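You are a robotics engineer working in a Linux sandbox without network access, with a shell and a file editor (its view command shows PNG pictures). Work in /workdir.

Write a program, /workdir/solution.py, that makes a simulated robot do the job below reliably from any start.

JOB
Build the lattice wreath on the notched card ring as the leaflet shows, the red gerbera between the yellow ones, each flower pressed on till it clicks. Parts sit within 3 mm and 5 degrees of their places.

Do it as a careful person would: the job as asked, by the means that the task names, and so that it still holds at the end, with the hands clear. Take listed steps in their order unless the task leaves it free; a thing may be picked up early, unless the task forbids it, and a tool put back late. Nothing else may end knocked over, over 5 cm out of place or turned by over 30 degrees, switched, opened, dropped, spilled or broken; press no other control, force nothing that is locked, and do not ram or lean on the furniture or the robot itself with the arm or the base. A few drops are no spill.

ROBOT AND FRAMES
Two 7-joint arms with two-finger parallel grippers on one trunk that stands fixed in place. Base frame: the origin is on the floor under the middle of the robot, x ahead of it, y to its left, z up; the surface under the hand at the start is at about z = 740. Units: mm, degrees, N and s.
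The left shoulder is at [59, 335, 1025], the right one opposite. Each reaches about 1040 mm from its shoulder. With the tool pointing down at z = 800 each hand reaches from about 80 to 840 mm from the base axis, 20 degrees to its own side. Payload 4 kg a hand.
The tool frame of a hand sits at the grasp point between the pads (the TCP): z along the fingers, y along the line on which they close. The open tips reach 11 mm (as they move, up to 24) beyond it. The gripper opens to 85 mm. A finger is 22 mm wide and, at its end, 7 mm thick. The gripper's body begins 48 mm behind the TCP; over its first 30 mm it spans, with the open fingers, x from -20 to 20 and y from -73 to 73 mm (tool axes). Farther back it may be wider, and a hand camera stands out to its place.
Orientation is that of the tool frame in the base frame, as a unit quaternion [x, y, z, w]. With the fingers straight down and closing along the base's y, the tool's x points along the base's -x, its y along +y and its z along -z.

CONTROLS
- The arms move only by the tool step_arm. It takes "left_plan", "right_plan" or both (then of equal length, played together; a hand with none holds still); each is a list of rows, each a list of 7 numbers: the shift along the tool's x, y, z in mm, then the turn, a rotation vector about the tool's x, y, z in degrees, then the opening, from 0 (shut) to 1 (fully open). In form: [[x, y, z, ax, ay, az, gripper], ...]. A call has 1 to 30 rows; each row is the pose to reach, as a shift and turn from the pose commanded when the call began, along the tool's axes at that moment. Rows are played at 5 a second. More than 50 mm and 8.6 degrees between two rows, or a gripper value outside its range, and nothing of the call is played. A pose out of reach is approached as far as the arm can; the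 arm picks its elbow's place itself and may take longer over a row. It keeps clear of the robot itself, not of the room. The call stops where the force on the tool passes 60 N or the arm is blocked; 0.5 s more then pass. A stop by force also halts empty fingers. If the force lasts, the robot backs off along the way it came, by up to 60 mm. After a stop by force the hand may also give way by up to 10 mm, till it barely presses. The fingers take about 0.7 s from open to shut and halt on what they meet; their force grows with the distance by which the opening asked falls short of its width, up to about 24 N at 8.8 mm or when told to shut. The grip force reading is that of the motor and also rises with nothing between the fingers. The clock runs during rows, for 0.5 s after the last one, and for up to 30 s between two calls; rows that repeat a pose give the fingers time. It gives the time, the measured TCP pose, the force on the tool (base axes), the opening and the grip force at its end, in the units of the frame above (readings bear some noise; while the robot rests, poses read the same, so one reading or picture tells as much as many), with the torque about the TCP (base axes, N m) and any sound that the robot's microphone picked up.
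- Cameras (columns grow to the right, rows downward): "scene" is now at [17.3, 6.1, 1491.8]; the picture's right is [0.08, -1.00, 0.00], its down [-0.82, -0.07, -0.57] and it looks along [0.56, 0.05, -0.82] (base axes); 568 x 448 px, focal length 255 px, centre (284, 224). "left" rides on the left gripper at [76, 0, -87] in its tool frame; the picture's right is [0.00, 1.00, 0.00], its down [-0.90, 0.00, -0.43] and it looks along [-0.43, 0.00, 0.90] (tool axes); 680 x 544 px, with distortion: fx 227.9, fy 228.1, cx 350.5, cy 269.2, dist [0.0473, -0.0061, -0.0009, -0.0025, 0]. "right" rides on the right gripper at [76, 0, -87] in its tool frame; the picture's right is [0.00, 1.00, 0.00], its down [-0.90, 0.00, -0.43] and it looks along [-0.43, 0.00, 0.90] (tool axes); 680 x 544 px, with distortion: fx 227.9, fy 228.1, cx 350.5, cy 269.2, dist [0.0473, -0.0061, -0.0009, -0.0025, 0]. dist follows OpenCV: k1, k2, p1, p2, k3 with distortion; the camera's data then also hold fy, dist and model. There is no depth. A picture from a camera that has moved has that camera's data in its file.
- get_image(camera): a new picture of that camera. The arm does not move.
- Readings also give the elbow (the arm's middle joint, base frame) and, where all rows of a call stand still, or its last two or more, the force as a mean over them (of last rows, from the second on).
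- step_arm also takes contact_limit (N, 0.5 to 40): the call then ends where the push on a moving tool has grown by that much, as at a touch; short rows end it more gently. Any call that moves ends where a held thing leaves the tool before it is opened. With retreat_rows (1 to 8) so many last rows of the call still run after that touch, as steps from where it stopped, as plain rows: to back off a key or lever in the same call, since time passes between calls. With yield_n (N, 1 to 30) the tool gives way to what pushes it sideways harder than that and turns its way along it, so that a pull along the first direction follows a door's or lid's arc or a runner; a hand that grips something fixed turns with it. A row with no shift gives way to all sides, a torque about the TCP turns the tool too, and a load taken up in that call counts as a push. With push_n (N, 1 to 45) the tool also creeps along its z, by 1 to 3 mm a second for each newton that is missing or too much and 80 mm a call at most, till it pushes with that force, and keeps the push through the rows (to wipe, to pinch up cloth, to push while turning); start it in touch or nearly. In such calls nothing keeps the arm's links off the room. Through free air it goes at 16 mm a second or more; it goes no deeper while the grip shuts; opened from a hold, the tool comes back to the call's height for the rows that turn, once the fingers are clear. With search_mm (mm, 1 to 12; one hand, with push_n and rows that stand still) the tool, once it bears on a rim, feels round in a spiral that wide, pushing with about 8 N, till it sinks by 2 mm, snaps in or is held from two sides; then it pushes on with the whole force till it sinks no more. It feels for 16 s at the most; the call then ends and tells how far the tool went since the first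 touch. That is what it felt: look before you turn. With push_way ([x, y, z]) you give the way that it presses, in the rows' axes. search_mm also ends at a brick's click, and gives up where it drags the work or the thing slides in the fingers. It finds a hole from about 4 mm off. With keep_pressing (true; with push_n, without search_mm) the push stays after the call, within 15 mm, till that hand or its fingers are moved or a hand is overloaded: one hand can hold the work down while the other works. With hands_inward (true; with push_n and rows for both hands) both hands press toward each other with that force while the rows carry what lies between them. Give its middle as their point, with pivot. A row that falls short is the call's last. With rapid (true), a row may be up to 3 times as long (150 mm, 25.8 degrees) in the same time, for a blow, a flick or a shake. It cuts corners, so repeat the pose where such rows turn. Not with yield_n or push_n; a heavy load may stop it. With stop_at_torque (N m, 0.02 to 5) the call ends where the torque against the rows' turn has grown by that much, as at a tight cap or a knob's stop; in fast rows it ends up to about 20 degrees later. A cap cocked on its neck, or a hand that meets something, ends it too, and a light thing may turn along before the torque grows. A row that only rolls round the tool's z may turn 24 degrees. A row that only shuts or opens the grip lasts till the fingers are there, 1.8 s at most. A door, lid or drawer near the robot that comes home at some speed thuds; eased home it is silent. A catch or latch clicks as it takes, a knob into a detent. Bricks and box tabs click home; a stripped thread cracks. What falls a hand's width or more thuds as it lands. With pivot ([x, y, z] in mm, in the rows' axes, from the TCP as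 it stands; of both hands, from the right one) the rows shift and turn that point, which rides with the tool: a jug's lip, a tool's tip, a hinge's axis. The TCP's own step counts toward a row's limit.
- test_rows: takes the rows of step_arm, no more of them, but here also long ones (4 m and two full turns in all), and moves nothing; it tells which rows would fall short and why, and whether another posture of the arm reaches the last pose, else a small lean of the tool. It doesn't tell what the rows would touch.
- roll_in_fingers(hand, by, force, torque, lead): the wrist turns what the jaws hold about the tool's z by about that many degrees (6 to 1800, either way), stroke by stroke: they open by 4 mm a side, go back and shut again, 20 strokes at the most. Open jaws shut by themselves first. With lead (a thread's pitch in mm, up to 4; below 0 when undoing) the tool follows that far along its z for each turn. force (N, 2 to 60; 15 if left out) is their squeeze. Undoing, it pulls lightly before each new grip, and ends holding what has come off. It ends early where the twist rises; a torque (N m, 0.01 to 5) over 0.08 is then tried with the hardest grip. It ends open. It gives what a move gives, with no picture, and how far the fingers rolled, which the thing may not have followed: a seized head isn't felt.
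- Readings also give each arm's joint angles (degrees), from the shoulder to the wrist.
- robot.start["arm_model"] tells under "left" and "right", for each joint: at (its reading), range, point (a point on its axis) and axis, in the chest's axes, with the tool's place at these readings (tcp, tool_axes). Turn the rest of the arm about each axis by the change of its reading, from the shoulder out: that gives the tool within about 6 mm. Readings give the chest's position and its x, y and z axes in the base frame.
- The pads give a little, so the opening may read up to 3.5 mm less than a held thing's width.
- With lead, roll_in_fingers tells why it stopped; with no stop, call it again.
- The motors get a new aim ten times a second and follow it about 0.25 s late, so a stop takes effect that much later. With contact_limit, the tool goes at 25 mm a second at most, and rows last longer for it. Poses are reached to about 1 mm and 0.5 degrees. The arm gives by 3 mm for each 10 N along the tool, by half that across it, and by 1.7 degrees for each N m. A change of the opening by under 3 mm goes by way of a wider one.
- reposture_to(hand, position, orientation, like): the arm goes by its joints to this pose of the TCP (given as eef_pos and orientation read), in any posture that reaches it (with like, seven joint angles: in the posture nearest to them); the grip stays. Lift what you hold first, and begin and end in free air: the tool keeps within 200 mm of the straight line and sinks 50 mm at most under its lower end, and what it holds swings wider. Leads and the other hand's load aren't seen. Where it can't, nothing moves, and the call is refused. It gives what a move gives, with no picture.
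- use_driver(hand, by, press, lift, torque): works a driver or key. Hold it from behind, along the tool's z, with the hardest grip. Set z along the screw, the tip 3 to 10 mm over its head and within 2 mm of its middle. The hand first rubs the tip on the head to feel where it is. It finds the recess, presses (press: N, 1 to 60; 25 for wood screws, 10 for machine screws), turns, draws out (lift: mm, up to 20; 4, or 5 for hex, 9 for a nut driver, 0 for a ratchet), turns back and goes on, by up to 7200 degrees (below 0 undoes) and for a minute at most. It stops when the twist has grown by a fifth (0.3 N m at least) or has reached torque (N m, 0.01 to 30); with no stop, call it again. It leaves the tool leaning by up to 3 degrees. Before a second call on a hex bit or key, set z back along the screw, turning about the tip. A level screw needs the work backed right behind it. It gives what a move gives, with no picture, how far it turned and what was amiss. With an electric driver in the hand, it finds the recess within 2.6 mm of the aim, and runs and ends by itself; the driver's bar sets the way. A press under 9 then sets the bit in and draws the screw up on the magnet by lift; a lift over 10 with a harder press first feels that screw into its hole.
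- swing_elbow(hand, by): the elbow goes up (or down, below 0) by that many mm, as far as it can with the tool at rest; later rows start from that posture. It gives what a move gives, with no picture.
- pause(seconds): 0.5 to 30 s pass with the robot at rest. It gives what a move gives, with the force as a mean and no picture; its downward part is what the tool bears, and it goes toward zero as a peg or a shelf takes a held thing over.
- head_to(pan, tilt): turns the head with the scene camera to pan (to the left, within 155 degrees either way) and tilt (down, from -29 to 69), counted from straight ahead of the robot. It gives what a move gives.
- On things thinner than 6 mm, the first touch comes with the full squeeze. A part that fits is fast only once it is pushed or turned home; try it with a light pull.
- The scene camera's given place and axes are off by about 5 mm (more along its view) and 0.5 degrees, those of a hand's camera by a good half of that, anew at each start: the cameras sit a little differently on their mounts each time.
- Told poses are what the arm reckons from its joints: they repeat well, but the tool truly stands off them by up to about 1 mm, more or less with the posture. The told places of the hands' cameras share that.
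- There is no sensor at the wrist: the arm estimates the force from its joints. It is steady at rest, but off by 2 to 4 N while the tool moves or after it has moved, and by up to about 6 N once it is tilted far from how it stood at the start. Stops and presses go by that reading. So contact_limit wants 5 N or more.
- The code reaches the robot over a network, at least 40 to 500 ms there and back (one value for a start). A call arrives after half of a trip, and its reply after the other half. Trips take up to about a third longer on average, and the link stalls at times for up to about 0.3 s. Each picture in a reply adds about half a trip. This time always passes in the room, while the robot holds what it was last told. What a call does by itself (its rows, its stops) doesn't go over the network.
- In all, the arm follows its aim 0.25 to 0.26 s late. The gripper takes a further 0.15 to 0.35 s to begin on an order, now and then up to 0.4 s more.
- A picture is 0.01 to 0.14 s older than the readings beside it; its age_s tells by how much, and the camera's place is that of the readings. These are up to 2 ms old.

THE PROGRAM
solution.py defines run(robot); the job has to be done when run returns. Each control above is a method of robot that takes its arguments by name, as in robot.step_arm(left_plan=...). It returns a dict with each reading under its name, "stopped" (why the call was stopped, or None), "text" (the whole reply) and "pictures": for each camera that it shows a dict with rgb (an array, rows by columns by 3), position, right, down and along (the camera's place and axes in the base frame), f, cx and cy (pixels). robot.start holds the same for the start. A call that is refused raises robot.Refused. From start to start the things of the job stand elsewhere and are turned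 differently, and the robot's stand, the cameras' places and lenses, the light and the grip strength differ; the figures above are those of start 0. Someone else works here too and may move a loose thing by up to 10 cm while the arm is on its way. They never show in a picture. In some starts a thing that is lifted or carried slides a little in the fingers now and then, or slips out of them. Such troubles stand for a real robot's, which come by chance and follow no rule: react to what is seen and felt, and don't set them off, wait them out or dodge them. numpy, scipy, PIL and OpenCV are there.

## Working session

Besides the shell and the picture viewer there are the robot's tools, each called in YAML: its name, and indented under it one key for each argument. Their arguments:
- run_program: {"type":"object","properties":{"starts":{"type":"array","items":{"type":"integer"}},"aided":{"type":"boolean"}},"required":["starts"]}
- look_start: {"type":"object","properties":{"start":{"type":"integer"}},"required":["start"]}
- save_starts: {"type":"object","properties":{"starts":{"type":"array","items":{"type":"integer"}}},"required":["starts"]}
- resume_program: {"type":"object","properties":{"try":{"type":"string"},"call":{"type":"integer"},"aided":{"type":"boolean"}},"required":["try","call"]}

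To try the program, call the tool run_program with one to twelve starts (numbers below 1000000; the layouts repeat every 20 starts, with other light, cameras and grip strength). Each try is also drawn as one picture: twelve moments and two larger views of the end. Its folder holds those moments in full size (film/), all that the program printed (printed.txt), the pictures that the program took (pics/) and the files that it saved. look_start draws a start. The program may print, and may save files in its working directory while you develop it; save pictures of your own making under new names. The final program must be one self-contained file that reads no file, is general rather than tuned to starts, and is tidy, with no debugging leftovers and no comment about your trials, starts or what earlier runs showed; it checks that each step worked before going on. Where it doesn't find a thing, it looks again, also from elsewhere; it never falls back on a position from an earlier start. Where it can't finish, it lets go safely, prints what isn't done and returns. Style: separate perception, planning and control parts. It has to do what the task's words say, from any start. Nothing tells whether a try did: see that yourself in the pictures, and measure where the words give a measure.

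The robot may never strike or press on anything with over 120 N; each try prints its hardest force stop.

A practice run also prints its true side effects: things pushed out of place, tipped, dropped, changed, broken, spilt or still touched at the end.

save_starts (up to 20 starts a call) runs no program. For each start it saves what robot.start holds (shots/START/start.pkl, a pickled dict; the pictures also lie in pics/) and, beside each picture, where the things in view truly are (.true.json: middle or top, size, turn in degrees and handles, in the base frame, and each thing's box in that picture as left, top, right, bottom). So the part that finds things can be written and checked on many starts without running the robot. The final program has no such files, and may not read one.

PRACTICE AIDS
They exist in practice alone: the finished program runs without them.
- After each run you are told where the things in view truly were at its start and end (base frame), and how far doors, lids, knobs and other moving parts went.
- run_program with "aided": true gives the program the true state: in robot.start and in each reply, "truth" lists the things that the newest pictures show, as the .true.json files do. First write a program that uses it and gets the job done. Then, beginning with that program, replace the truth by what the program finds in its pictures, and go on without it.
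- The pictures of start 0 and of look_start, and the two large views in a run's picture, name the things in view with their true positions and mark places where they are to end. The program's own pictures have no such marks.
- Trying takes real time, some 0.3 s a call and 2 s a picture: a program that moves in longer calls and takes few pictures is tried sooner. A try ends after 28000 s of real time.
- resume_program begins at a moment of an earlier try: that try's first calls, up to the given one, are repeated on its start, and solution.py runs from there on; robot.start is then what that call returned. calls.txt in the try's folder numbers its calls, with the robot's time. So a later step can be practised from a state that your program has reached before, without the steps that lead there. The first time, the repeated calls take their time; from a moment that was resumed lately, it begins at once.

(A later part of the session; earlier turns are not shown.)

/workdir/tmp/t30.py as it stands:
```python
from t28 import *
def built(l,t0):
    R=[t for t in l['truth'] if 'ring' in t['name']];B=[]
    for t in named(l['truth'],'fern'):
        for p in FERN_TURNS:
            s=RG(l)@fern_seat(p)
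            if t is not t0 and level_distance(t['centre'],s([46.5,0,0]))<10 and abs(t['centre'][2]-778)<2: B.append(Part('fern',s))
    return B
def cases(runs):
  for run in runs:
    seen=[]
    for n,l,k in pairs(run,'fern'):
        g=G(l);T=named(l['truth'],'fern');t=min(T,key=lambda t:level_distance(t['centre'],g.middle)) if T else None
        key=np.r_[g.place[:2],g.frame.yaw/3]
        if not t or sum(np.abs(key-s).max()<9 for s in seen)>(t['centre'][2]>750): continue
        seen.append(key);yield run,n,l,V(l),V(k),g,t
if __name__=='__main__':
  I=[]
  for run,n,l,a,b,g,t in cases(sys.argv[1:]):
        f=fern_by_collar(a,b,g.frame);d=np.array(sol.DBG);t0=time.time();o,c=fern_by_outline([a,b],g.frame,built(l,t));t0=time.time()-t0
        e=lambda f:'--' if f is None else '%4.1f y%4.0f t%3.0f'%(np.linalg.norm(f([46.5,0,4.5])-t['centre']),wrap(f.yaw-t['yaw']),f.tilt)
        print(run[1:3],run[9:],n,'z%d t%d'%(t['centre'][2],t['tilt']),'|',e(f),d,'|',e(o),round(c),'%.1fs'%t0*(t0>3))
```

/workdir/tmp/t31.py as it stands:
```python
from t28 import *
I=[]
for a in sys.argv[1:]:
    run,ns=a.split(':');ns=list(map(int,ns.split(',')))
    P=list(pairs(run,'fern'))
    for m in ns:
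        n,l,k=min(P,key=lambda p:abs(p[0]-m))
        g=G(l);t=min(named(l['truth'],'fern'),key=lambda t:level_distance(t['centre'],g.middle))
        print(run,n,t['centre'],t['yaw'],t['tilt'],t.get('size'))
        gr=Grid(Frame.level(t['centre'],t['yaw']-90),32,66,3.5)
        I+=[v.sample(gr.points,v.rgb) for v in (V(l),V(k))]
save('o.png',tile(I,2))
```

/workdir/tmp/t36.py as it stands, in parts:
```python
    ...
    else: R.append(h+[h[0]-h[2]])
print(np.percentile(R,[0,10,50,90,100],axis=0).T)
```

run_program:
  starts: [1,2,4,5,6,7]
  aided: true

```text
start 1: the program ran to its end; ended at 463 s after 204 calls; force stops 0; side effects: none; picture: runs/016_start1/film.png
truly, at the start (base frame, mm): notched card ring middle [447.0, -18.0, 766.0], turned -90.0 degrees; long lattice stick middle [428.0, -227.0, 757.0], turned -5.0 degrees; long lattice stick middle [426.0, -254.0, 757.0], turned -5.0 degrees; long lattice stick middle [423.0, -281.0, 757.0], turned -5.0 degrees; short lattice stick middle [413.0, -389.0, 757.0], turned -5.0 degrees; short lattice stick middle [411.0, -415.0, 757.0], turned -5.0 degrees; long lattice stick middle [421.0, -308.0, 757.0], turned -5.0 degrees; long lattice stick middle [418.0, -335.0, 757.0], turned -5.0 degrees; long lattice stick middle [416.0, -362.0, 757.0], turned -5.0 degrees; short lattice stick middle [702.0, -292.0, 743.0], turned -155.0 degrees; short lattice stick middle [623.0, -503.0, 743.0], turned 178.0 degrees; bronze plait middle [428.0, 344.0, 747.0], turned -88.0 degrees; fern sprig middle [651.0, 113.0, 744.0], turned -106.0 degrees; fern sprig middle [651.0, -38.0, 744.0], turned -71.0 degrees; fern sprig middle [720.0, -315.0, 744.0], turned 26.0 degrees; fern sprig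 middle [630.0, -435.0, 744.0], turned -14.0 degrees
truly, at the end (base frame, mm): notched card ring middle [447.0, -18.0, 766.0], turned -90.0 degrees; long lattice stick middle [428.0, -227.0, 757.0], turned -5.0 degrees; long lattice stick middle [426.0, -254.0, 757.0], turned -5.0 degrees; long lattice stick middle [423.0, -281.0, 757.0], turned -5.0 degrees; short lattice stick middle [413.0, -389.0, 757.0], turned -5.0 degrees; short lattice stick middle [411.0, -415.0, 757.0], turned -5.0 degrees; long lattice stick middle [421.0, -308.0, 757.0], turned -5.0 degrees; long lattice stick middle [418.0, -335.0, 757.0], turned -5.0 degrees; long lattice stick middle [416.0, -362.0, 757.0], turned -5.0 degrees; short lattice stick middle [702.0, -292.0, 743.0], turned -155.0 degrees; short lattice stick middle [623.0, -503.0, 743.0], turned 178.0 degrees; bronze plait middle [428.0, 344.0, 747.0], turned -88.0 degrees; fern sprig middle [338.0, 591.0, 744.0], turned -90.0 degrees; fern sprig middle [578.0, 171.0, 744.0], turned 89.0 degrees; fern sprig middle [720.0, -315.0, 744.0], turned 26.0 degrees; fern sprig middle [630.0, -435.0, 744.0], turned -14.0 degrees

start 2: the program ran to its end; ended at 479 s after 232 calls; force stops 0; side effects: none; picture: runs/016_start2/film.png
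truly, at the start (base frame, mm): notched card ring middle [497.0, 100.0, 766.0], turned -90.0 degrees; long lattice stick middle [479.0, -86.0, 757.0], turned 0.0 degrees; long lattice stick middle [479.0, -113.0, 757.0], turned 0.0 degrees; long lattice stick middle [478.0, -140.0, 757.0], turned 0.0 degrees; short lattice stick middle [478.0, -248.0, 757.0], turned 0.0 degrees; short lattice stick middle [478.0, -275.0, 757.0], turned 0.0 degrees; long lattice stick middle [478.0, -167.0, 757.0], turned 0.0 degrees; long lattice stick middle [478.0, -194.0, 757.0], turned 0.0 degrees; long lattice stick middle [478.0, -221.0, 757.0], turned 0.0 degrees; short lattice stick middle [442.0, -412.0, 743.0], turned -7.0 degrees; short lattice stick middle [815.0, -236.0, 747.0], turned -163.0 degrees; bronze plait middle [484.0, 438.0, 747.0], turned -89.0 degrees; fern sprig middle [689.0, 219.0, 744.0], turned 100.0 degrees; fern sprig middle [718.0, 26.0, 744.0], turned 110.0 degrees; fern sprig middle [701.0, -113.0, 744.0], turned -160.0 degrees; fern sprig middle [753.0, -256.0, 744.0], turned 175.0 degrees
truly, at the end (base frame, mm): notched card ring middle [497.0, 100.0, 766.0], turned -90.0 degrees; long lattice stick middle [479.0, -86.0, 757.0], turned 0.0 degrees; long lattice stick middle [479.0, -113.0, 757.0], turned 0.0 degrees; long lattice stick middle [478.0, -140.0, 757.0], turned 0.0 degrees; short lattice stick middle [478.0, -248.0, 757.0], turned 0.0 degrees; short lattice stick middle [478.0, -275.0, 757.0], turned 0.0 degrees; long lattice stick middle [478.0, -167.0, 757.0], turned 0.0 degrees; long lattice stick middle [478.0, -194.0, 757.0], turned 0.0 degrees; long lattice stick middle [478.0, -221.0, 757.0], turned 0.0 degrees; short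 lattice stick middle [442.0, -412.0, 743.0], turned -7.0 degrees; short lattice stick middle [815.0, -236.0, 747.0], turned -163.0 degrees; bronze plait middle [484.0, 438.0, 747.0], turned -89.0 degrees; fern sprig middle [537.0, 690.0, 742.0], turned 89.0 degrees; fern sprig middle [718.0, 27.0, 744.0], turned 109.0 degrees; fern sprig middle [681.0, -385.0, 744.0], turned 89.0 degrees; fern sprig middle [753.0, -256.0, 744.0], turned 175.0 degrees

start 4: the program ran to its end; ended at 424 s after 201 calls; force stops 0; side effects: none; picture: runs/016_start4/film.png
truly, at the start (base frame, mm): notched card ring middle [379.0, -57.0, 766.0], turned -88.0 degrees; long lattice stick middle [379.0, -241.0, 757.0], turned 1.0 degrees; long lattice stick middle [380.0, -268.0, 757.0], turned 1.0 degrees; long lattice stick middle [380.0, -295.0, 757.0], turned 1.0 degrees; short lattice stick middle [381.0, -403.0, 757.0], turned 1.0 degrees; short lattice stick middle [385.0, -580.0, 743.0], turned -19.0 degrees; long lattice stick middle [380.0, -322.0, 757.0], turned 1.0 degrees; long lattice stick middle [380.0, -349.0, 757.0], turned 1.0 degrees; long lattice stick middle [381.0, -376.0, 757.0], turned 1.0 degrees; short lattice stick middle [381.0, -457.0, 757.0], turned 1.0 degrees; short lattice stick middle [602.0, -401.0, 746.0], turned 82.0 degrees; bronze plait middle [395.0, 298.0, 747.0], turned -89.0 degrees; fern sprig middle [579.0, -11.0, 744.0], turned -99.0 degrees; fern sprig middle [649.0, -21.0, 744.0], turned 85.0 degrees; fern sprig middle [601.0, -174.0, 744.0], turned 40.0 degrees; fern sprig middle [577.0, -495.0, 744.0], turned 102.0 degrees
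truly, at the end (base frame, mm): notched card ring middle [379.0, -57.0, 766.0], turned -88.0 degrees; long lattice stick middle [379.0, -241.0, 757.0], turned 1.0 degrees; long lattice stick middle [380.0, -268.0, 757.0], turned 1.0 degrees; long lattice stick middle [380.0, -295.0, 757.0], turned 1.0 degrees; short lattice stick middle [381.0, -403.0, 757.0], turned 1.0 degrees; short lattice stick middle [385.0, -580.0, 743.0], turned -19.0 degrees; long lattice stick middle [380.0, -322.0, 757.0], turned 1.0 degrees; long lattice stick middle [380.0, -349.0, 757.0], turned 1.0 degrees; long lattice stick middle [381.0, -376.0, 757.0], turned 1.0 degrees; short lattice stick middle [381.0, -457.0, 757.0], turned 1.0 degrees; short lattice stick middle [599.0, -401.0, 746.0], turned 80.0 degrees; bronze plait middle [395.0, 298.0, 747.0], turned -89.0 degrees; fern sprig middle [491.0, -15.0, 759.0], turned -116.0 degrees; fern sprig middle [610.0, -501.0, 747.0], turned -118.0 degrees; fern sprig middle [611.0, -60.0, 744.0], turned 89.0 degrees; fern sprig middle [577.0, -495.0, 744.0], turned 102.0 degrees

start 5: the program ran to its end; ended at 430 s after 211 calls; force stops 0; side effects: none; picture: runs/016_start5/film.png
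truly, at the start (base frame, mm): notched card ring middle [434.0, 18.0, 766.0], turned -92.0 degrees; long lattice stick middle [441.0, -176.0, 757.0], turned -8.0 degrees; long lattice stick middle [437.0, -203.0, 757.0], turned -8.0 degrees; long lattice stick middle [433.0, -229.0, 757.0], turned -8.0 degrees; short lattice stick middle [419.0, -336.0, 757.0], turned -8.0 degrees; short lattice stick middle [415.0, -363.0, 757.0], turned -8.0 degrees; long lattice stick middle [430.0, -256.0, 757.0], turned -8.0 degrees; long lattice stick middle [426.0, -283.0, 757.0], turned -8.0 degrees; long lattice stick middle [423.0, -310.0, 757.0], turned -8.0 degrees; short lattice stick middle [649.0, -356.0, 747.0], turned 99.0 degrees; short lattice stick middle [383.0, -486.0, 746.0], turned 38.0 degrees; bronze plait middle [460.0, 378.0, 747.0], turned -91.0 degrees; fern sprig middle [653.0, 189.0, 744.0], turned -95.0 degrees; fern sprig middle [630.0, 8.0, 744.0], turned -84.0 degrees; fern sprig middle [735.0, -264.0, 744.0], turned -77.0 degrees; fern sprig middle [636.0, -343.0, 744.0], turned 177.0 degrees
truly, at the end (base frame, mm): notched card ring middle [434.0, 18.0, 766.0], turned -92.0 degrees; long lattice stick middle [441.0, -176.0, 757.0], turned -8.0 degrees; long lattice stick middle [437.0, -203.0, 757.0], turned -8.0 degrees; long lattice stick middle [433.0, -229.0, 757.0], turned -8.0 degrees; short lattice stick middle [419.0, -336.0, 757.0], turned -8.0 degrees; short lattice stick middle [415.0, -363.0, 757.0], turned -8.0 degrees; long lattice stick middle [430.0, -256.0, 757.0], turned -8.0 degrees; long lattice stick middle [426.0, -283.0, 757.0], turned -8.0 degrees; long lattice stick middle [423.0, -310.0, 757.0], turned -8.0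 degrees; short lattice stick middle [648.0, -356.0, 747.0], turned 99.0 degrees; short lattice stick middle [383.0, -486.0, 746.0], turned 38.0 degrees; bronze plait middle [460.0, 378.0, 747.0], turned -91.0 degrees; fern sprig middle [653.0, 188.0, 744.0], turned -94.0 degrees; fern sprig middle [373.0, 630.0, 744.0], turned -90.0 degrees; fern sprig middle [430.0, -548.0, 744.0], turned 171.0 degrees; fern sprig middle [636.0, -343.0, 744.0], turned 177.0 degrees

start 6: the program ran to its end; ended at 480 s after 233 calls; force stops 0; side effects: none; picture: runs/016_start6/film.png
truly, at the start (base frame, mm): notched card ring middle [397.0, 0.0, 766.0], turned -90.0 degrees; long lattice stick middle [388.0, -193.0, 757.0], turned 0.0 degrees; long lattice stick middle [388.0, -220.0, 757.0], turned 0.0 degrees; long lattice stick middle [388.0, -247.0, 757.0], turned 0.0 degrees; short lattice stick middle [405.0, -538.0, 743.0], turned 11.0 degrees; short lattice stick middle [388.0, -382.0, 757.0], turned 0.0 degrees; long lattice stick middle [388.0, -274.0, 757.0], turned 0.0 degrees; long lattice stick middle [388.0, -301.0, 757.0], turned 0.0 degrees; long lattice stick middle [388.0, -328.0, 757.0], turned 0.0 degrees; short lattice stick middle [388.0, -409.0, 757.0], turned 0.0 degrees; short lattice stick middle [619.0, -387.0, 743.0], turned 83.0 degrees; bronze plait middle [401.0, 337.0, 747.0], turned -90.0 degrees; fern sprig middle [611.0, 197.0, 744.0], turned 98.0 degrees; fern sprig middle [697.0, -319.0, 744.0], turned 45.0 degrees; fern sprig middle [572.0, -209.0, 744.0], turned -40.0 degrees; fern sprig middle [599.0, -338.0, 744.0], turned -101.0 degrees
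truly, at the end (base frame, mm): notched card ring middle [457.0, -8.0, 766.0], turned -90.0 degrees; long lattice stick middle [388.0, -193.0, 757.0], turned 0.0 degrees; long lattice stick middle [388.0, -220.0, 757.0], turned 0.0 degrees; long lattice stick middle [388.0, -247.0, 757.0], turned 0.0 degrees; short lattice stick middle [405.0, -538.0, 743.0], turned 11.0 degrees; short lattice stick middle [388.0, -382.0, 757.0], turned 0.0 degrees; long lattice stick middle [388.0, -274.0, 757.0], turned 0.0 degrees; long lattice stick middle [388.0, -301.0, 757.0], turned 0.0 degrees; long lattice stick middle [388.0, -328.0, 757.0], turned 0.0 degrees; short lattice stick middle [388.0, -409.0, 757.0], turned 0.0 degrees; short lattice stick middle [619.0, -387.0, 743.0], turned 83.0 degrees; bronze plait middle [401.0, 337.0, 747.0], turned -90.0 degrees; fern sprig middle [349.0, 586.0, 744.0], turned -156.0 degrees; fern sprig middle [697.0, -319.0, 744.0], turned 45.0 degrees; fern sprig middle [587.0, -593.0, 744.0], turned -90.0 degrees; fern sprig middle [599.0, -338.0, 744.0], turned -101.0 degrees

start 7: the program ran to its end; ended at 433 s after 210 calls; force stops 0; side effects: none; picture: runs/016_start7/film.png
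truly, at the start (base frame, mm): notched card ring middle [397.0, -50.0, 766.0], turned -90.0 degrees; long lattice stick middle [370.0, -226.0, 757.0], turned 2.0 degrees; long lattice stick middle [371.0, -253.0, 757.0], turned 2.0 degrees; long lattice stick middle [372.0, -280.0, 757.0], turned 2.0 degrees; short lattice stick middle [375.0, -387.0, 757.0], turned 2.0 degrees; short lattice stick middle [376.0, -414.0, 757.0], turned 2.0 degrees; long lattice stick middle [373.0, -306.0, 757.0], turned 2.0 degrees; long lattice stick middle [373.0, -333.0, 757.0], turned 2.0 degrees; long lattice stick middle [374.0, -360.0, 757.0], turned 2.0 degrees; short lattice stick middle [687.0, -452.0, 743.0], turned -101.0 degrees; short lattice stick middle [463.0, -603.0, 743.0], turned 176.0 degrees; bronze plait middle [389.0, 308.0, 747.0], turned -90.0 degrees; fern sprig middle [622.0, 18.0, 744.0], turned 13.0 degrees; fern sprig middle [561.0, -345.0, 744.0], turned -87.0 degrees; fern sprig middle [653.0, -311.0, 744.0], turned -103.0 degrees; fern sprig middle [614.0, -486.0, 744.0], turned -16.0 degrees
truly, at the end (base frame, mm): notched card ring middle [397.0, -50.0, 766.0], turned -90.0 degrees; long lattice stick middle [370.0, -226.0, 757.0], turned 2.0 degrees; long lattice stick middle [371.0, -253.0, 757.0], turned 2.0 degrees; long lattice stick middle [372.0, -280.0, 757.0], turned 2.0 degrees; short lattice stick middle [375.0, -387.0, 757.0], turned 2.0 degrees; short lattice stick middle [376.0, -414.0, 757.0], turned 2.0 degrees; long lattice stick middle [373.0, -306.0, 757.0], turned 2.0 degrees; long lattice stick middle [373.0, -333.0, 757.0], turned 2.0 degrees; long lattice stick middle [374.0, -360.0, 757.0], turned 2.0 degrees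; short lattice stick middle [687.0, -452.0, 743.0], turned -101.0 degrees; short lattice stick middle [463.0, -603.0, 743.0], turned 176.0 degrees; bronze plait middle [389.0, 308.0, 747.0], turned -90.0 degrees; fern sprig middle [619.0, -170.0, 744.0], turned 90.0 degrees; fern sprig middle [642.0, -293.0, 744.0], turned -91.0 degrees; fern sprig middle [605.0, -397.0, 744.0], turned -56.0 degrees; fern sprig middle [614.0, -486.0, 744.0], turned -16.0 degrees
```

```bash
cd /workdir; for s in 1 2 4 5 6 7; do echo "== $s"; grep -E "seen|PUT|Trouble|joints|FORCE|Error|grasp cost .* hold [23]|ODD|reach" runs/016_start$s/printed.txt | grep -v "FORCE None.*764\|FORCE None.*76[0-9]\.[0-9]\], [01]\." | sed -E 's/true-est \[[^]]*\]/T/; s/ L 0.0//; s/\.[0-9]*//g; s/ +/ /g; s/ fern//; s/yaw [-0-9]+ tilt ([0-9]+)$/\1/' | cut -c1-130| awk '{k=$0; sub(/#[0-9]+/,"",k); if ($2=="seen" && last=="seen") next; last=$2; print}'; done
```

```text
== 1
 #25 ODD {'right hand out of reach, approached as far as the arm can': 'row 1'}
 #34 ODD {'right hand out of reach, approached as far as the arm can': 'row 1'}
 #47 seen left [635 4 749 ] yaw -71 tilt 180 T 0
 #51 PUT DOWN at [576 117 768] lean [ 0 -0 0]
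 #63 seen left [576 122 740 ] yaw 88 tilt 0 T 0
 #68 PUT DOWN at [576 122 765 ] lean [ 0 -0 0]
 #79 seen left [663 156 749 ] yaw -105 tilt 180 T 0
 #83 PUT DOWN at [702 343 770] lean [-62 -36 0 ]
 #94 seen left [577 122 740 ] yaw 88 tilt 0 T 0
 #99 PUT DOWN at [577 122 765 ] lean [ 0 -0 0]
 #110 seen left [667 441 740 ] yaw 148 tilt 0 T 0
 #110 grasp cost 221 hold 220 tips [628 465 740 ] lean [ 0 -0 0] yaw 149 MAKESHIFT
 #114 PUT DOWN at [338 593 764] lean [-0 -0 0 ]
 #122 ODD {'right hand out of reach, approached as far as the arm can': 'row 9 (row 9: joint 4 at its end (1 is at the shoulder); 
 #123 ODD {'right hand out of reach, approached as far as the arm can': 'row 1'}
 #124 ODD {'right hand out of reach, approached as far as the arm can': 'row 1 (row 1: joint 4 at its end (1 is at the shoulder); 
Trouble with wrist: out of reach
 #127 ODD {'right hand out of reach, approached as far as the arm can': 'row 1'}
 #129 ODD {'right hand out of reach, approached as far as the arm can': 'row 8 (row 8: joint 4 at its end (1 is at the shoulder); 
 #130 ODD {'right hand out of reach, approached as far as the arm can': 'row 1'}
 #131 ODD {'right hand out of reach, approached as far as the arm can': 'row 1 (row 1: joint 4 at its end (1 is at the shoulder); 
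Trouble with wrist: out of reach
 #134 ODD {'right hand out of reach, approached as far as the arm can': 'row 1'}
 #136 ODD {'right hand out of reach, approached as far as the arm can': 'row 8 (row 8: joint 4 at its end (1 is at the shoulder); 
 #137 ODD {'right hand out of reach, approached as far as the arm can': 'row 1'}
 #138 ODD {'right hand out of reach, approached as far as the arm can': 'row 1 (row 1: joint 4 at its end (1 is at the shoulder); 
Trouble with wrist: out of reach
 #141 ODD {'right hand out of reach, approached as far as the arm can': 'row 1'}
 #143 ODD {'right hand out of reach, approached as far as the arm can': 'row 8 (row 8: joint 4 at its end (1 is at the shoulder); 
 #144 ODD {'right hand out of reach, approached as far as the arm can': 'row 1'}
 #145 ODD {'right hand out of reach, approached as far as the arm can': 'row 1 (row 1: joint 4 at its end (1 is at the shoulder); 
Trouble with wrist: out of reach
 #148 ODD {'right hand out of reach, approached as far as the arm can': 'row 1'}
 #150 ODD {'right hand out of reach, approached as far as the arm can': 'row 8 (row 8: joint 4 at its end (1 is at the shoulder); 
 #151 ODD {'right hand out of reach, approached as far as the arm can': 'row 1'}
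 #152 ODD {'right hand out of reach, approached as far as the arm can': 'row 1 (row 1: joint 4 at its end (1 is at the shoulder); 
Trouble with wrist: out of reach
 #155 ODD {'right hand out of reach, approached as far as the arm can': 'row 1'}
 #157 ODD {'right hand out of reach, approached as far as the arm can': 'row 9 (row 9: joint 4 at its end (1 is at the shoulder); 
 #158 ODD {'right hand out of reach, approached as far as the arm can': 'row 1'}
 #159 ODD {'right hand out of reach, approached as far as the arm can': 'row 1 (row 1: joint 4 at its end (1 is at the shoulder); 
Trouble with wrist: out of reach
 #162 ODD {'right hand out of reach, approached as far as the arm can': 'row 1'}
 #164 ODD {'right hand out of reach, approached as far as the arm can': 'row 8 (row 8: joint 4 at its end (1 is at the shoulder); 
 #165 ODD {'right hand out of reach, approached as far as the arm can': 'row 1'}
 #166 ODD {'right hand out of reach, approached as far as the arm can': 'row 1 (row 1: joint 4 at its end (1 is at the shoulder); 
Trouble with wrist: out of reach
 #169 ODD {'right hand out of reach, approached as far as the arm can': 'row 1'}
 #171 ODD {'right hand out of reach, approached as far as the arm can': 'row 8 (row 8: joint 4 at its end (1 is at the shoulder); 
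 #172 ODD {'right hand out of reach, approached as far as the arm can': 'row 1'}
 #173 ODD {'right hand out of reach, approached as far as the arm can': 'row 1 (row 1: joint 4 at its end (1 is at the shoulder); 
Trouble with wrist: out of reach
 #176 ODD {'right hand out of reach, approached as far as the arm can': 'row 1'}
 #178 ODD {'right hand out of reach, approached as far as the arm can': 'row 8 (row 8: joint 4 at its end (1 is at the shoulder); 
 #179 ODD {'right hand out of reach, approached as far as the arm can': 'row 1'}
 #180 ODD {'right hand out of reach, approached as far as the arm can': 'row 1 (row 1: joint 4 at its end (1 is at the shoulder); 
Trouble with wrist: out of reach
 #183 ODD {'right hand out of reach, approached as far as the arm can': 'row 1'}
 #185 ODD {'right hand out of reach, approached as far as the arm can': 'row 8 (row 8: joint 4 at its end (1 is at the shoulder); 
 #186 ODD {'right hand out of reach, approached as far as the arm can': 'row 1'}
 #187 ODD {'right hand out of reach, approached as far as the arm can': 'row 1 (row 1: joint 4 at its end (1 is at the shoulder); 
Trouble with wrist: out of reach
 #190 ODD {'right hand out of reach, approached as far as the arm can': 'row 1'}
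 #192 ODD {'right hand out of reach, approached as far as the arm can': 'row 8 (row 8: joint 4 at its end (1 is at the shoulder); 
 #193 ODD {'right hand out of reach, approached as far as the arm can': 'row 1'}
 #194 ODD {'right hand out of reach, approached as far as the arm can': 'row 1 (row 1: joint 4 at its end (1 is at the shoulder); 
Trouble with wrist: out of reach
 #197 ODD {'right hand out of reach, approached as far as the arm can': 'row 1'}
 #199 ODD {'right hand out of reach, approached as far as the arm can': 'row 8 (row 8: joint 4 at its end (1 is at the shoulder); 
 #200 ODD {'right hand out of reach, approached as far as the arm can': 'row 1'}
 #201 ODD {'right hand out of reach, approached as far as the arm can': 'row 1 (row 1: joint 4 at its end (1 is at the shoulder); 
Trouble with wrist: out of reach
 #204 ODD {'right hand out of reach, approached as far as the arm can': 'row 1'}
Trouble: GAVE UP wrist
== 2
 #49 seen left [694 172 749 ] yaw 100 tilt 180 T 0
 #53 PUT DOWN at [658 572 770] lean [-50 -50 0 ]
 #62 ODD {'left hand out of reach, approached as far as the arm can': 'row 1'}
 #65 seen left [569 661 749 ] yaw 146 tilt 180 T 177
 #77 PUT DOWN at [398 713 765] lean [ 0 -0 0 ]
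 #87 seen right [733 -18 740 ] yaw 109 tilt 0 T 0
 #92 PUT DOWN at [731 -19 766] lean [ 2 -5 0 ]
 #101 ODD {'left hand out of reach, approached as far as the arm can': 'row 1'}
 #104 seen left [398 713 740 ] yaw -75 tilt 0 T 177
 #108 PUT DOWN at [536 642 766] lean [-0 -0 0 ]
 #117 seen left [536 642 740 ] yaw 91 tilt 0 T 177
 #122 PUT DOWN at [536 642 765 ] lean [ 0 -0 0]
 #140 seen right [744 -98 740 ] yaw -159 tilt 0 T 0
 #140 grasp cost 234 hold 220 tips [ 701 -114 740 ] lean [ 0 -0 0] yaw -159 MAKESHIFT
 #144 PUT DOWN at [ 680 -387 764] lean [-0 -0 0 ]
 #150 ODD {'right hand out of reach, approached as far as the arm can': 'row 8 (row 8: joint 4 at its end (1 is at the shoulder); 
 #151 ODD {'right hand out of reach, approached as far as the arm can': 'row 1'}
 #152 ODD {'right hand out of reach, approached as far as the arm can': 'row 1 (row 1: joint 4 at its end (1 is at the shoulder); 
Trouble with wrist: out of reach
 #155 ODD {'right hand out of reach, approached as far as the arm can': 'row 1'}
 #157 ODD {'right hand out of reach, approached as far as the arm can': 'row 9 (row 9: joint 4 at its end (1 is at the shoulder); 
 #158 ODD {'right hand out of reach, approached as far as the arm can': 'row 1'}
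 #159 ODD {'right hand out of reach, approached as far as the arm can': 'row 1 (row 1: joint 4 at its end (1 is at the shoulder); 
Trouble with wrist: out of reach
 #162 ODD {'right hand out of reach, approached as far as the arm can': 'row 1'}
 #164 ODD {'right hand out of reach, approached as far as the arm can': 'row 8 (row 8: joint 4 at its end (1 is at the shoulder); 
 #165 ODD {'right hand out of reach, approached as far as the arm can': 'row 1'}
 #166 ODD {'right hand out of reach, approached as far as the arm can': 'row 1 (row 1: joint 4 at its end (1 is at the shoulder); 
Trouble with wrist: out of reach
 #169 ODD {'right hand out of reach, approached as far as the arm can': 'row 1'}
 #171 ODD {'right hand out of reach, approached as far as the arm can': 'row 9 (row 9: joint 4 at its end (1 is at the shoulder); 
 #172 ODD {'right hand out of reach, approached as far as the arm can': 'row 1'}
 #173 ODD {'right hand out of reach, approached as far as the arm can': 'row 1 (row 1: joint 4 at its end (1 is at the shoulder); 
Trouble with wrist: out of reach
 #176 ODD {'right hand out of reach, approached as far as the arm can': 'row 1'}
 #178 ODD {'right hand out of reach, approached as far as the arm can': 'row 8 (row 8: joint 4 at its end (1 is at the shoulder); 
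 #179 ODD {'right hand out of reach, approached as far as the arm can': 'row 1'}
 #180 ODD {'right hand out of reach, approached as far as the arm can': 'row 1 (row 1: joint 4 at its end (1 is at the shoulder); 
Trouble with wrist: out of reach
 #183 ODD {'right hand out of reach, approached as far as the arm can': 'row 1'}
 #185 ODD {'right hand out of reach, approached as far as the arm can': 'row 8 (row 8: joint 4 at its end (1 is at the shoulder); 
 #186 ODD {'right hand out of reach, approached as far as the arm can': 'row 1'}
 #187 ODD {'right hand out of reach, approached as far as the arm can': 'row 1 (row 1: joint 4 at its end (1 is at the shoulder); 
Trouble with wrist: out of reach
 #190 ODD {'right hand out of reach, approached as far as the arm can': 'row 1'}
 #192 ODD {'right hand out of reach, approached as far as the arm can': 'row 8 (row 8: joint 4 at its end (1 is at the shoulder); 
 #193 ODD {'right hand out of reach, approached as far as the arm can': 'row 1'}
 #194 ODD {'right hand out of reach, approached as far as the arm can': 'row 1 (row 1: joint 4 at its end (1 is at the shoulder); 
Trouble with wrist: out of reach
 #197 ODD {'right hand out of reach, approached as far as the arm can': 'row 1'}
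 #199 ODD {'right hand out of reach, approached as far as the arm can': 'row 8 (row 8: joint 4 at its end (1 is at the shoulder); 
 #200 ODD {'right hand out of reach, approached as far as the arm can': 'row 1'}
 #201 ODD {'right hand out of reach, approached as far as the arm can': 'row 1 (row 1: joint 4 at its end (1 is at the shoulder); 
Trouble with wrist: out of reach
 #204 ODD {'right hand out of reach, approached as far as the arm can': 'row 1'}
 #206 ODD {'right hand out of reach, approached as far as the arm can': 'row 9 (row 9: joint 4 at its end (1 is at the shoulder); 
 #207 ODD {'right hand out of reach, approached as far as the arm can': 'row 1'}
 #208 ODD {'right hand out of reach, approached as far as the arm can': 'row 1 (row 1: joint 4 at its end (1 is at the shoulder); 
Trouble with wrist: out of reach
 #211 ODD {'right hand out of reach, approached as far as the arm can': 'row 1'}
 #213 ODD {'right hand out of reach, approached as far as the arm can': 'row 8 (row 8: joint 4 at its end (1 is at the shoulder); 
 #214 ODD {'right hand out of reach, approached as far as the arm can': 'row 1'}
 #215 ODD {'right hand out of reach, approached as far as the arm can': 'row 1 (row 1: joint 4 at its end (1 is at the shoulder); 
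Trouble with wrist: out of reach
 #218 ODD {'right hand out of reach, approached as far as the arm can': 'row 1'}
 #220 ODD {'right hand out of reach, approached as far as the arm can': 'row 8 (row 8: joint 4 at its end (1 is at the shoulder); 
 #221 ODD {'right hand out of reach, approached as far as the arm can': 'row 1'}
 #222 ODD {'right hand out of reach, approached as far as the arm can': 'row 1 (row 1: joint 4 at its end (1 is at the shoulder); 
Trouble with wrist: out of reach
 #225 ODD {'right hand out of reach, approached as far as the arm can': 'row 1'}
 #227 ODD {'right hand out of reach, approached as far as the arm can': 'row 8 (row 8: joint 4 at its end (1 is at the shoulder); 
 #228 ODD {'right hand out of reach, approached as far as the arm can': 'row 1'}
 #229 ODD {'right hand out of reach, approached as far as the arm can': 'row 1 (row 1: joint 4 at its end (1 is at the shoulder); 
Trouble with wrist: out of reach
 #232 ODD {'right hand out of reach, approached as far as the arm can': 'row 1'}
Trouble: GAVE UP wrist
== 4
 #20 ODD {'left hand out of reach, approached as far as the arm can': 'row 1'}
 #24 ODD {'right hand out of reach, approached as far as the arm can': 'row 1'}
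 #37 ODD {'right hand out of reach, approached as far as the arm can': 'row 1'}
 #45 ODD {'left hand out of reach, approached as far as the arm can': 'row 1'}
 #48 seen left [585 34 749 ] yaw -99 tilt 180 T 0
 #52 PUT DOWN at [612 115 770] lean [ 50 -50 0 ]
 #62 seen left [511 26 755] yaw -117 tilt 1 T 180
 #67 PUT DOWN at [511 26 784] lean [ 0 -0 0]
 #78 seen right [644 -67 749 ] yaw 85 tilt 180 T 0
 #82 PUT DOWN at [ 686 -351 770] lean [ 62 -36 0 ]
 #93 seen left [510 25 755] yaw -117 tilt 3 T 180
 #98 PUT DOWN at [510 26 784] lean [ 0 -0 0]
 #109 seen right [ 564 -203 740 ] yaw 40 tilt 0 T 0
 #109 grasp cost 222 hold 220 tips [ 598 -174 740] lean [ 0 -0 0] yaw 220 MAKESHIFT
 #113 PUT DOWN at [610 -61 764] lean [-0 -0 0 ]
 #119 ODD {'right hand out of reach, approached as far as the arm can': 'row 8 (row 8: joint 4 at its end (1 is at the shoulder); 
 #120 ODD {'right hand out of reach, approached as far as the arm can': 'row 1'}
 #121 ODD {'right hand out of reach, approached as far as the arm can': 'row 1 (row 1: joint 4 at its end (1 is at the shoulder); 
Trouble with wrist: out of reach
 #124 ODD {'right hand out of reach, approached as far as the arm can': 'row 1'}
 #126 ODD {'right hand out of reach, approached as far as the arm can': 'row 8 (row 8: joint 4 at its end (1 is at the shoulder); 
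 #127 ODD {'right hand out of reach, approached as far as the arm can': 'row 1'}
 #128 ODD {'right hand out of reach, approached as far as the arm can': 'row 1 (row 1: joint 4 at its end (1 is at the shoulder); 
Trouble with wrist: out of reach
 #131 ODD {'right hand out of reach, approached as far as the arm can': 'row 1'}
 #133 ODD {'right hand out of reach, approached as far as the arm can': 'row 9 (row 9: joint 4 at its end (1 is at the shoulder); 
 #134 ODD {'right hand out of reach, approached as far as the arm can': 'row 1'}
 #135 ODD {'right hand out of reach, approached as far as the arm can': 'row 1 (row 1: joint 4 at its end (1 is at the shoulder); 
Trouble with wrist: out of reach
 #138 ODD {'right hand out of reach, approached as far as the arm can': 'row 1'}
 #140 ODD {'right hand out of reach, approached as far as the arm can': 'row 8 (row 8: joint 4 at its end (1 is at the shoulder); 
 #141 ODD {'right hand out of reach, approached as far as the arm can': 'row 1'}
< truncated lines 186-284 >
...nd (1 is at the shoulder); 
 #186 ODD {'right hand out of reach, approached as far as the arm can': 'row 1'}
 #187 ODD {'right hand out of reach, approached as far as the arm can': 'row 1 (row 1: joint 4 at its end (1 is at the shoulder); 
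Trouble with wrist: out of reach
 #190 ODD {'right hand out of reach, approached as far as the arm can': 'row 1'}
 #192 ODD {'right hand out of reach, approached as far as the arm can': 'row 9 (row 9: joint 4 at its end (1 is at the shoulder); 
 #193 ODD {'right hand out of reach, approached as far as the arm can': 'row 1'}
 #194 ODD {'right hand out of reach, approached as far as the arm can': 'row 1 (row 1: joint 4 at its end (1 is at the shoulder); 
Trouble with wrist: out of reach
 #197 ODD {'right hand out of reach, approached as far as the arm can': 'row 1'}
 #199 ODD {'right hand out of reach, approached as far as the arm can': 'row 8 (row 8: joint 4 at its end (1 is at the shoulder); 
 #200 ODD {'right hand out of reach, approached as far as the arm can': 'row 1'}
 #201 ODD {'right hand out of reach, approached as far as the arm can': 'row 1 (row 1: joint 4 at its end (1 is at the shoulder); 
Trouble with wrist: out of reach
 #204 ODD {'right hand out of reach, approached as far as the arm can': 'row 1'}
 #206 ODD {'right hand out of reach, approached as far as the arm can': 'row 9 (row 9: joint 4 at its end (1 is at the shoulder); 
 #207 ODD {'right hand out of reach, approached as far as the arm can': 'row 1'}
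 #208 ODD {'right hand out of reach, approached as far as the arm can': 'row 1 (row 1: joint 4 at its end (1 is at the shoulder); 
Trouble with wrist: out of reach
 #211 ODD {'right hand out of reach, approached as far as the arm can': 'row 1'}
Trouble: GAVE UP wrist
== 6
 #8 ODD {'left hand out of reach, approached as far as the arm can': 'row 1'}
 #21 ODD {'left hand out of reach, approached as far as the arm can': 'row 1'}
 #25 ODD {'right hand out of reach, approached as far as the arm can': 'row 1'}
 #38 ODD {'right hand out of reach, approached as far as the arm can': 'row 1'}
 #50 seen left [618 151 749 ] yaw 98 tilt 180 T 0
 #54 PUT DOWN at [646 350 770] lean [-62 -36 0 ]
 #66 seen left [598 457 740 ] yaw 79 tilt 0 T 0
 #71 PUT DOWN at [598 457 765 ] lean [ 0 -0 0]
 #78 ODD {'left hand out of reach, approached as far as the arm can': 'row 1'}
 #90 ODD {'left hand out of reach, approached as far as the arm can': 'row 1'}
 #93 seen left [599 456 749 ] yaw 79 tilt 180 T 0
 #97 PUT DOWN at [498 557 770] lean [-36 -62 0 ]
 #106 ODD {'left hand out of reach, approached as far as the arm can': 'row 1'}
 #109 seen left [391 605 740 ] yaw -155 tilt 0 T 0
 #115 PUT DOWN at [391 605 765 ] lean [ 0 -0 0]
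 #123 ODD {'left hand out of reach, approached as far as the arm can': 'row 1'}
 #141 seen right [ 537 -179 740 ] yaw -39 tilt 0 T 0
 #141 grasp cost 221 hold 220 tips [ 571 -207 740 ] lean [ 0 -0 0] yaw -39 MAKESHIFT
 #145 PUT DOWN at [ 586 -592 764] lean [-0 -0 0 ]
 #151 ODD {'right hand out of reach, approached as far as the arm can': 'row 8 (row 8: joint 4 at its end (1 is at the shoulder); 
 #152 ODD {'right hand out of reach, approached as far as the arm can': 'row 1'}
 #153 ODD {'right hand out of reach, approached as far as the arm can': 'row 1 (row 1: joint 4 at its end (1 is at the shoulder); 
Trouble with wrist: out of reach
 #156 ODD {'right hand out of reach, approached as far as the arm can': 'row 1'}
 #158 ODD {'right hand out of reach, approached as far as the arm can': 'row 8 (row 8: joint 4 at its end (1 is at the shoulder); 
 #159 ODD {'right hand out of reach, approached as far as the arm can': 'row 1'}
 #160 ODD {'right hand out of reach, approached as far as the arm can': 'row 1 (row 1: joint 4 at its end (1 is at the shoulder); 
Trouble with wrist: out of reach
 #163 ODD {'right hand out of reach, approached as far as the arm can': 'row 1'}
 #165 ODD {'right hand out of reach, approached as far as the arm can': 'row 8 (row 8: joint 4 at its end (1 is at the shoulder); 
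 #166 ODD {'right hand out of reach, approached as far as the arm can': 'row 1'}
 #167 ODD {'right hand out of reach, approached as far as the arm can': 'row 1 (row 1: joint 4 at its end (1 is at the shoulder); 
Trouble with wrist: out of reach
 #170 ODD {'right hand out of reach, approached as far as the arm can': 'row 1'}
 #172 ODD {'right hand out of reach, approached as far as the arm can': 'row 8 (row 8: joint 4 at its end (1 is at the shoulder); 
 #173 ODD {'right hand out of reach, approached as far as the arm can': 'row 1'}
 #174 ODD {'right hand out of reach, approached as far as the arm can': 'row 1 (row 1: joint 4 at its end (1 is at the shoulder); 
Trouble with wrist: out of reach
 #177 ODD {'right hand out of reach, approached as far as the arm can': 'row 1'}
 #179 ODD {'right hand out of reach, approached as far as the arm can': 'row 8 (row 8: joint 4 at its end (1 is at the shoulder); 
 #180 ODD {'right hand out of reach, approached as far as the arm can': 'row 1'}
 #181 ODD {'right hand out of reach, approached as far as the arm can': 'row 1 (row 1: joint 4 at its end (1 is at the shoulder); 
Trouble with wrist: out of reach
 #184 ODD {'right hand out of reach, approached as far as the arm can': 'row 1'}
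 #186 ODD {'right hand out of reach, approached as far as the arm can': 'row 8 (row 8: joint 4 at its end (1 is at the shoulder); 
 #187 ODD {'right hand out of reach, approached as far as the arm can': 'row 1'}
 #188 ODD {'right hand out of reach, approached as far as the arm can': 'row 1 (row 1: joint 4 at its end (1 is at the shoulder); 
Trouble with wrist: out of reach
 #191 ODD {'right hand out of reach, approached as far as the arm can': 'row 1'}
 #193 ODD {'right hand out of reach, approached as far as the arm can': 'row 8 (row 8: joint 4 at its end (1 is at the shoulder); 
 #194 ODD {'right hand out of reach, approached as far as the arm can': 'row 1'}
 #195 ODD {'right hand out of reach, approached as far as the arm can': 'row 1 (row 1: joint 4 at its end (1 is at the shoulder); 
Trouble with wrist: out of reach
 #198 ODD {'right hand out of reach, approached as far as the arm can': 'row 1'}
 #200 ODD {'right hand out of reach, approached as far as the arm can': 'row 9 (row 9: joint 4 at its end (1 is at the shoulder); 
 #201 ODD {'right hand out of reach, approached as far as the arm can': 'row 1'}
 #202 ODD {'right hand out of reach, approached as far as the arm can': 'row 1 (row 1: joint 4 at its end (1 is at the shoulder); 
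Trouble with wrist: out of reach
 #205 ODD {'right hand out of reach, approached as far as the arm can': 'row 1'}
 #207 ODD {'right hand out of reach, approached as far as the arm can': 'row 8 (row 8: joint 4 at its end (1 is at the shoulder); 
 #208 ODD {'right hand out of reach, approached as far as the arm can': 'row 1'}
 #209 ODD {'right hand out of reach, approached as far as the arm can': 'row 1 (row 1: joint 4 at its end (1 is at the shoulder); 
Trouble with wrist: out of reach
 #212 ODD {'right hand out of reach, approached as far as the arm can': 'row 1'}
 #214 ODD {'right hand out of reach, approached as far as the arm can': 'row 9 (row 9: joint 4 at its end (1 is at the shoulder); 
 #215 ODD {'right hand out of reach, approached as far as the arm can': 'row 1'}
 #216 ODD {'right hand out of reach, approached as far as the arm can': 'row 1 (row 1: joint 4 at its end (1 is at the shoulder); 
Trouble with wrist: out of reach
 #219 ODD {'right hand out of reach, approached as far as the arm can': 'row 1'}
 #221 ODD {'right hand out of reach, approached as far as the arm can': 'row 8 (row 8: joint 4 at its end (1 is at the shoulder); 
 #222 ODD {'right hand out of reach, approached as far as the arm can': 'row 1'}
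 #223 ODD {'right hand out of reach, approached as far as the arm can': 'row 1 (row 1: joint 4 at its end (1 is at the shoulder); 
Trouble with wrist: out of reach
 #226 ODD {'right hand out of reach, approached as far as the arm can': 'row 1'}
 #228 ODD {'right hand out of reach, approached as far as the arm can': 'row 8 (row 8: joint 4 at its end (1 is at the shoulder); 
 #229 ODD {'right hand out of reach, approached as far as the arm can': 'row 1'}
 #230 ODD {'right hand out of reach, approached as far as the arm can': 'row 1 (row 1: joint 4 at its end (1 is at the shoulder); 
Trouble with wrist: out of reach
 #233 ODD {'right hand out of reach, approached as far as the arm can': 'row 1'}
Trouble: GAVE UP wrist
== 7
 #23 ODD {'right hand out of reach, approached as far as the arm can': 'row 1'}
 #36 ODD {'right hand out of reach, approached as far as the arm can': 'row 1'}
 #47 seen right [577 8 749 ] yaw 13 tilt 180 T 0
 #51 PUT DOWN at [ 627 -133 768] lean [ 0 -0 0]
 #61 seen right [ 628 -128 740 ] yaw 89 tilt 0 T 0
 #66 PUT DOWN at [ 628 -128 765 ] lean [ 0 -0 0]
 #75 ODD {'right hand out of reach, approached as far as the arm can': 'row 1'}
 #78 seen right [ 663 -265 749 ] yaw -102 tilt 180 T 0
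 #82 PUT DOWN at [ 580 -217 770] lean [ 69 -18 0 ]
 #93 seen right [ 628 -128 740 ] yaw 90 tilt 0 T 0
Trouble with back: the fingers closed to 0 mm, not 16
 #103 seen right [ 619 -216 740 ] yaw 90 tilt 0 T 0
 #108 PUT DOWN at [ 619 -216 765 ] lean [ 0 -0 0]
 #118 seen right [ 557 -298 740 ] yaw -86 tilt 0 T 0
 #118 grasp cost 227 hold 220 tips [ 560 -343 740 ] lean [ 0 -0 0] yaw -87 MAKESHIFT
 #122 PUT DOWN at [ 642 -292 764] lean [ 0 -0 0 ]
 #128 ODD {'right hand out of reach, approached as far as the arm can': 'row 8 (row 8: joint 4 at its end (1 is at the shoulder); 
 #129 ODD {'right hand out of reach, approached as far as the arm can': 'row 1'}
 #130 ODD {'right hand out of reach, approached as far as the arm can': 'row 1 (row 1: joint 4 at its end (1 is at the shoulder); 
Trouble with wrist: out of reach
 #133 ODD {'right hand out of reach, approached as far as the arm can': 'row 1'}
 #135 ODD {'right hand out of reach, approached as far as the arm can': 'row 9 (row 9: joint 4 at its end (1 is at the shoulder); 
 #136 ODD {'right hand out of reach, approached as far as the arm can': 'row 1'}
 #137 ODD {'right hand out of reach, approached as far as the arm can': 'row 1 (row 1: joint 4 at its end (1 is at the shoulder); 
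Trouble with wrist: out of reach
 #140 ODD {'right hand out of reach, approached as far as the arm can': 'row 1'}
 #142 ODD {'right hand out of reach, approached as far as the arm can': 'row 8 (row 8: joint 4 at its end (1 is at the shoulder); 
 #143 ODD {'right hand out of reach, approached as far as the arm can': 'row 1'}
 #144 ODD {'right hand out of reach, approached as far as the arm can': 'row 1 (row 1: joint 4 at its end (1 is at the shoulder); 
Trouble with wrist: out of reach
 #147 ODD {'right hand out of reach, approached as far as the arm can': 'row 1'}
 #149 ODD {'right hand out of reach, approached as far as the arm can': 'row 9 (row 9: joint 4 at its end (1 is at the shoulder); 
 #150 ODD {'right hand out of reach, approached as far as the arm can': 'row 1'}
 #151 ODD {'right hand out of reach, approached as far as the arm can': 'row 1 (row 1: joint 4 at its end (1 is at the shoulder); 
Trouble with wrist: out of reach
 #154 ODD {'right hand out of reach, approached as far as the arm can': 'row 1'}
 #156 ODD {'right hand out of reach, approached as far as the arm can': 'row 8 (row 8: joint 4 at its end (1 is at the shoulder); 
 #157 ODD {'right hand out of reach, approached as far as the arm can': 'row 1'}
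 #158 ODD {'right hand out of reach, approached as far as the arm can': 'row 1 (row 1: joint 4 at its end (1 is at the shoulder); 
Trouble with wrist: out of reach
 #161 ODD {'right hand out of reach, approached as far as the arm can': 'row 1'}
 #163 ODD {'right hand out of reach, approached as far as the arm can': 'row 9 (row 9: joint 4 at its end (1 is at the shoulder); 
 #164 ODD {'right hand out of reach, approached as far as the arm can': 'row 1'}
 #165 ODD {'right hand out of reach, approached as far as the arm can': 'row 1 (row 1: joint 4 at its end (1 is at the shoulder); 
Trouble with wrist: out of reach
 #168 ODD {'right hand out of reach, approached as far as the arm can': 'row 1'}
 #170 ODD {'right hand out of reach, approached as far as the arm can': 'row 8 (row 8: joint 4 at its end (1 is at the shoulder); 
 #171 ODD {'right hand out of reach, approached as far as the arm can': 'row 1'}
 #172 ODD {'right hand out of reach, approached as far as the arm can': 'row 1 (row 1: joint 4 at its end (1 is at the shoulder); 
Trouble with wrist: out of reach
 #175 ODD {'right hand out of reach, approached as far as the arm can': 'row 1'}
 #177 ODD {'right hand out of reach, approached as far as the arm can': 'row 9 (row 9: joint 4 at its end (1 is at the shoulder); 
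 #178 ODD {'right hand out of reach, approached as far as the arm can': 'row 1'}
 #179 ODD {'right hand out of reach, approached as far as the arm can': 'row 1 (row 1: joint 4 at its end (1 is at the shoulder); 
Trouble with wrist: out of reach
 #182 ODD {'right hand out of reach, approached as far as the arm can': 'row 1'}
 #184 ODD {'right hand out of reach, approached as far as the arm can': 'row 8 (row 8: joint 4 at its end (1 is at the shoulder); 
 #185 ODD {'right hand out of reach, approached as far as the arm can': 'row 1'}
 #186 ODD {'right hand out of reach, approached as far as the arm can': 'row 1 (row 1: joint 4 at its end (1 is at the shoulder); 
Trouble with wrist: out of reach
 #189 ODD {'right hand out of reach, approached as far as the arm can': 'row 1'}
 #191 ODD {'right hand out of reach, approached as far as the arm can': 'row 9 (row 9: joint 4 at its end (1 is at the shoulder); 
 #192 ODD {'right hand out of reach, approached as far as the arm can': 'row 1'}
 #193 ODD {'right hand out of reach, approached as far as the arm can': 'row 1 (row 1: joint 4 at its end (1 is at the shoulder); 
Trouble with wrist: out of reach
 #196 ODD {'right hand out of reach, approached as far as the arm can': 'row 1'}
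 #198 ODD {'right hand out of reach, approached as far as the arm can': 'row 8 (row 8: joint 4 at its end (1 is at the shoulder); 
 #199 ODD {'right hand out of reach, approached as far as the arm can': 'row 1'}
 #200 ODD {'right hand out of reach, approached as far as the arm can': 'row 1 (row 1: joint 4 at its end (1 is at the shoulder); 
Trouble with wrist: out of reach
 #203 ODD {'right hand out of reach, approached as far as the arm can': 'row 1'}
 #205 ODD {'right hand out of reach, approached as far as the arm can': 'row 8 (row 8: joint 4 at its end (1 is at the shoulder); 
 #206 ODD {'right hand out of reach, approached as far as the arm can': 'row 1'}
 #207 ODD {'right hand out of reach, approached as far as the arm can': 'row 1 (row 1: joint 4 at its end (1 is at the shoulder); 
Trouble with wrist: out of reach
 #210 ODD {'right hand out of reach, approached as far as the arm can': 'row 1'}
Trouble: GAVE UP wrist
```

```bash
cd /workdir; for s in 1 2 4 5 6 7; do grep -B1 -A4 "PUT DOWN.*770" runs/016_start$s/printed.txt | grep -E "picked|release" | sed -E "s/in hand.* w / $s w/; s/off aim \[[^]]*\]//; s/tw .* true-est//; s/\.[0-9]*//g; s/ +/ /g; s/ fern//"; done; cd tmp; export OMP_NUM_THREADS=1; sed -i "s/^print(np.percentile/if R: print(np.percentile/" t36.py; python3 t36.py 016_start2 016_start5| grep -v "^ *\["; python3 t31.py 016_start2:104,117 >/dev/null
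```

```text
 #83 picked 1 w16 yaw -105 tilt 180 [-0 1 -0 ] yaw -106 tilt 0
 #85 release 1 w16 yaw 120 tilt 72 [-0 -0 -0] yaw 123 tilt 107
 #53 picked 2 w16 yaw 100 tilt 179 [1 0 0] yaw 99 tilt 0
 #55 release 2 w16 yaw 134 tilt 72 [-0 0 -0] yaw 139 tilt 107
 #52 picked 4 w16 yaw -99 tilt 179 [ 1 -0 -0] yaw -99 tilt 0
 #54 release 4 w16 yaw -135 tilt 72 [-0 -0 -0] yaw -139 tilt 107
 #82 picked 4 w16 yaw 85 tilt 179 [0 0 0] yaw 85 tilt 0
 #84 release 4 w16 yaw -120 tilt 84 [ 0 -0 0] yaw -113 tilt 96
 #58 picked 5 w16 yaw -84 tilt 180 [ 1 -0 -0 ] yaw -83 tilt 0
 #60 release 5 w16 yaw 132 tilt 82 [ 1 0 -0] yaw 126 tilt 98
 #91 picked 5 w16 yaw -77 tilt 179 [ 1 -0 0] yaw -77 tilt 0
 #93 release 5 w16 yaw -134 tilt 73 [-0 -0 0] yaw -137 tilt 107
 #54 picked 6 w16 yaw 98 tilt 180 [-0 -0 0 ] yaw 99 tilt 0
 #57 release 6 w16 yaw 119 tilt 73 [-0 -0 -0] yaw 120 tilt 107
 #97 picked 6 w16 yaw 79 tilt 180 [ 0 -0 0 ] yaw 79 tilt 0
 #99 release 6 w16 yaw 148 tilt 73 [ 0 0 -0] yaw 149 tilt 107
 #82 picked 7 w16 yaw -102 tilt 180 [-0 -0 0 ] yaw -103 tilt 0
 #85 release 7 w16 yaw -104 tilt 73 [ 0 -0 -0] yaw -102 tilt 107
16 2 65 742.0 177 [7.25 5.   4.  ] base 88
16 2 104 742.0 177 [6.75 4.5  3.75] base -90
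16 2 117 742.0 177 [6.5 5.  4. ] base 89
```

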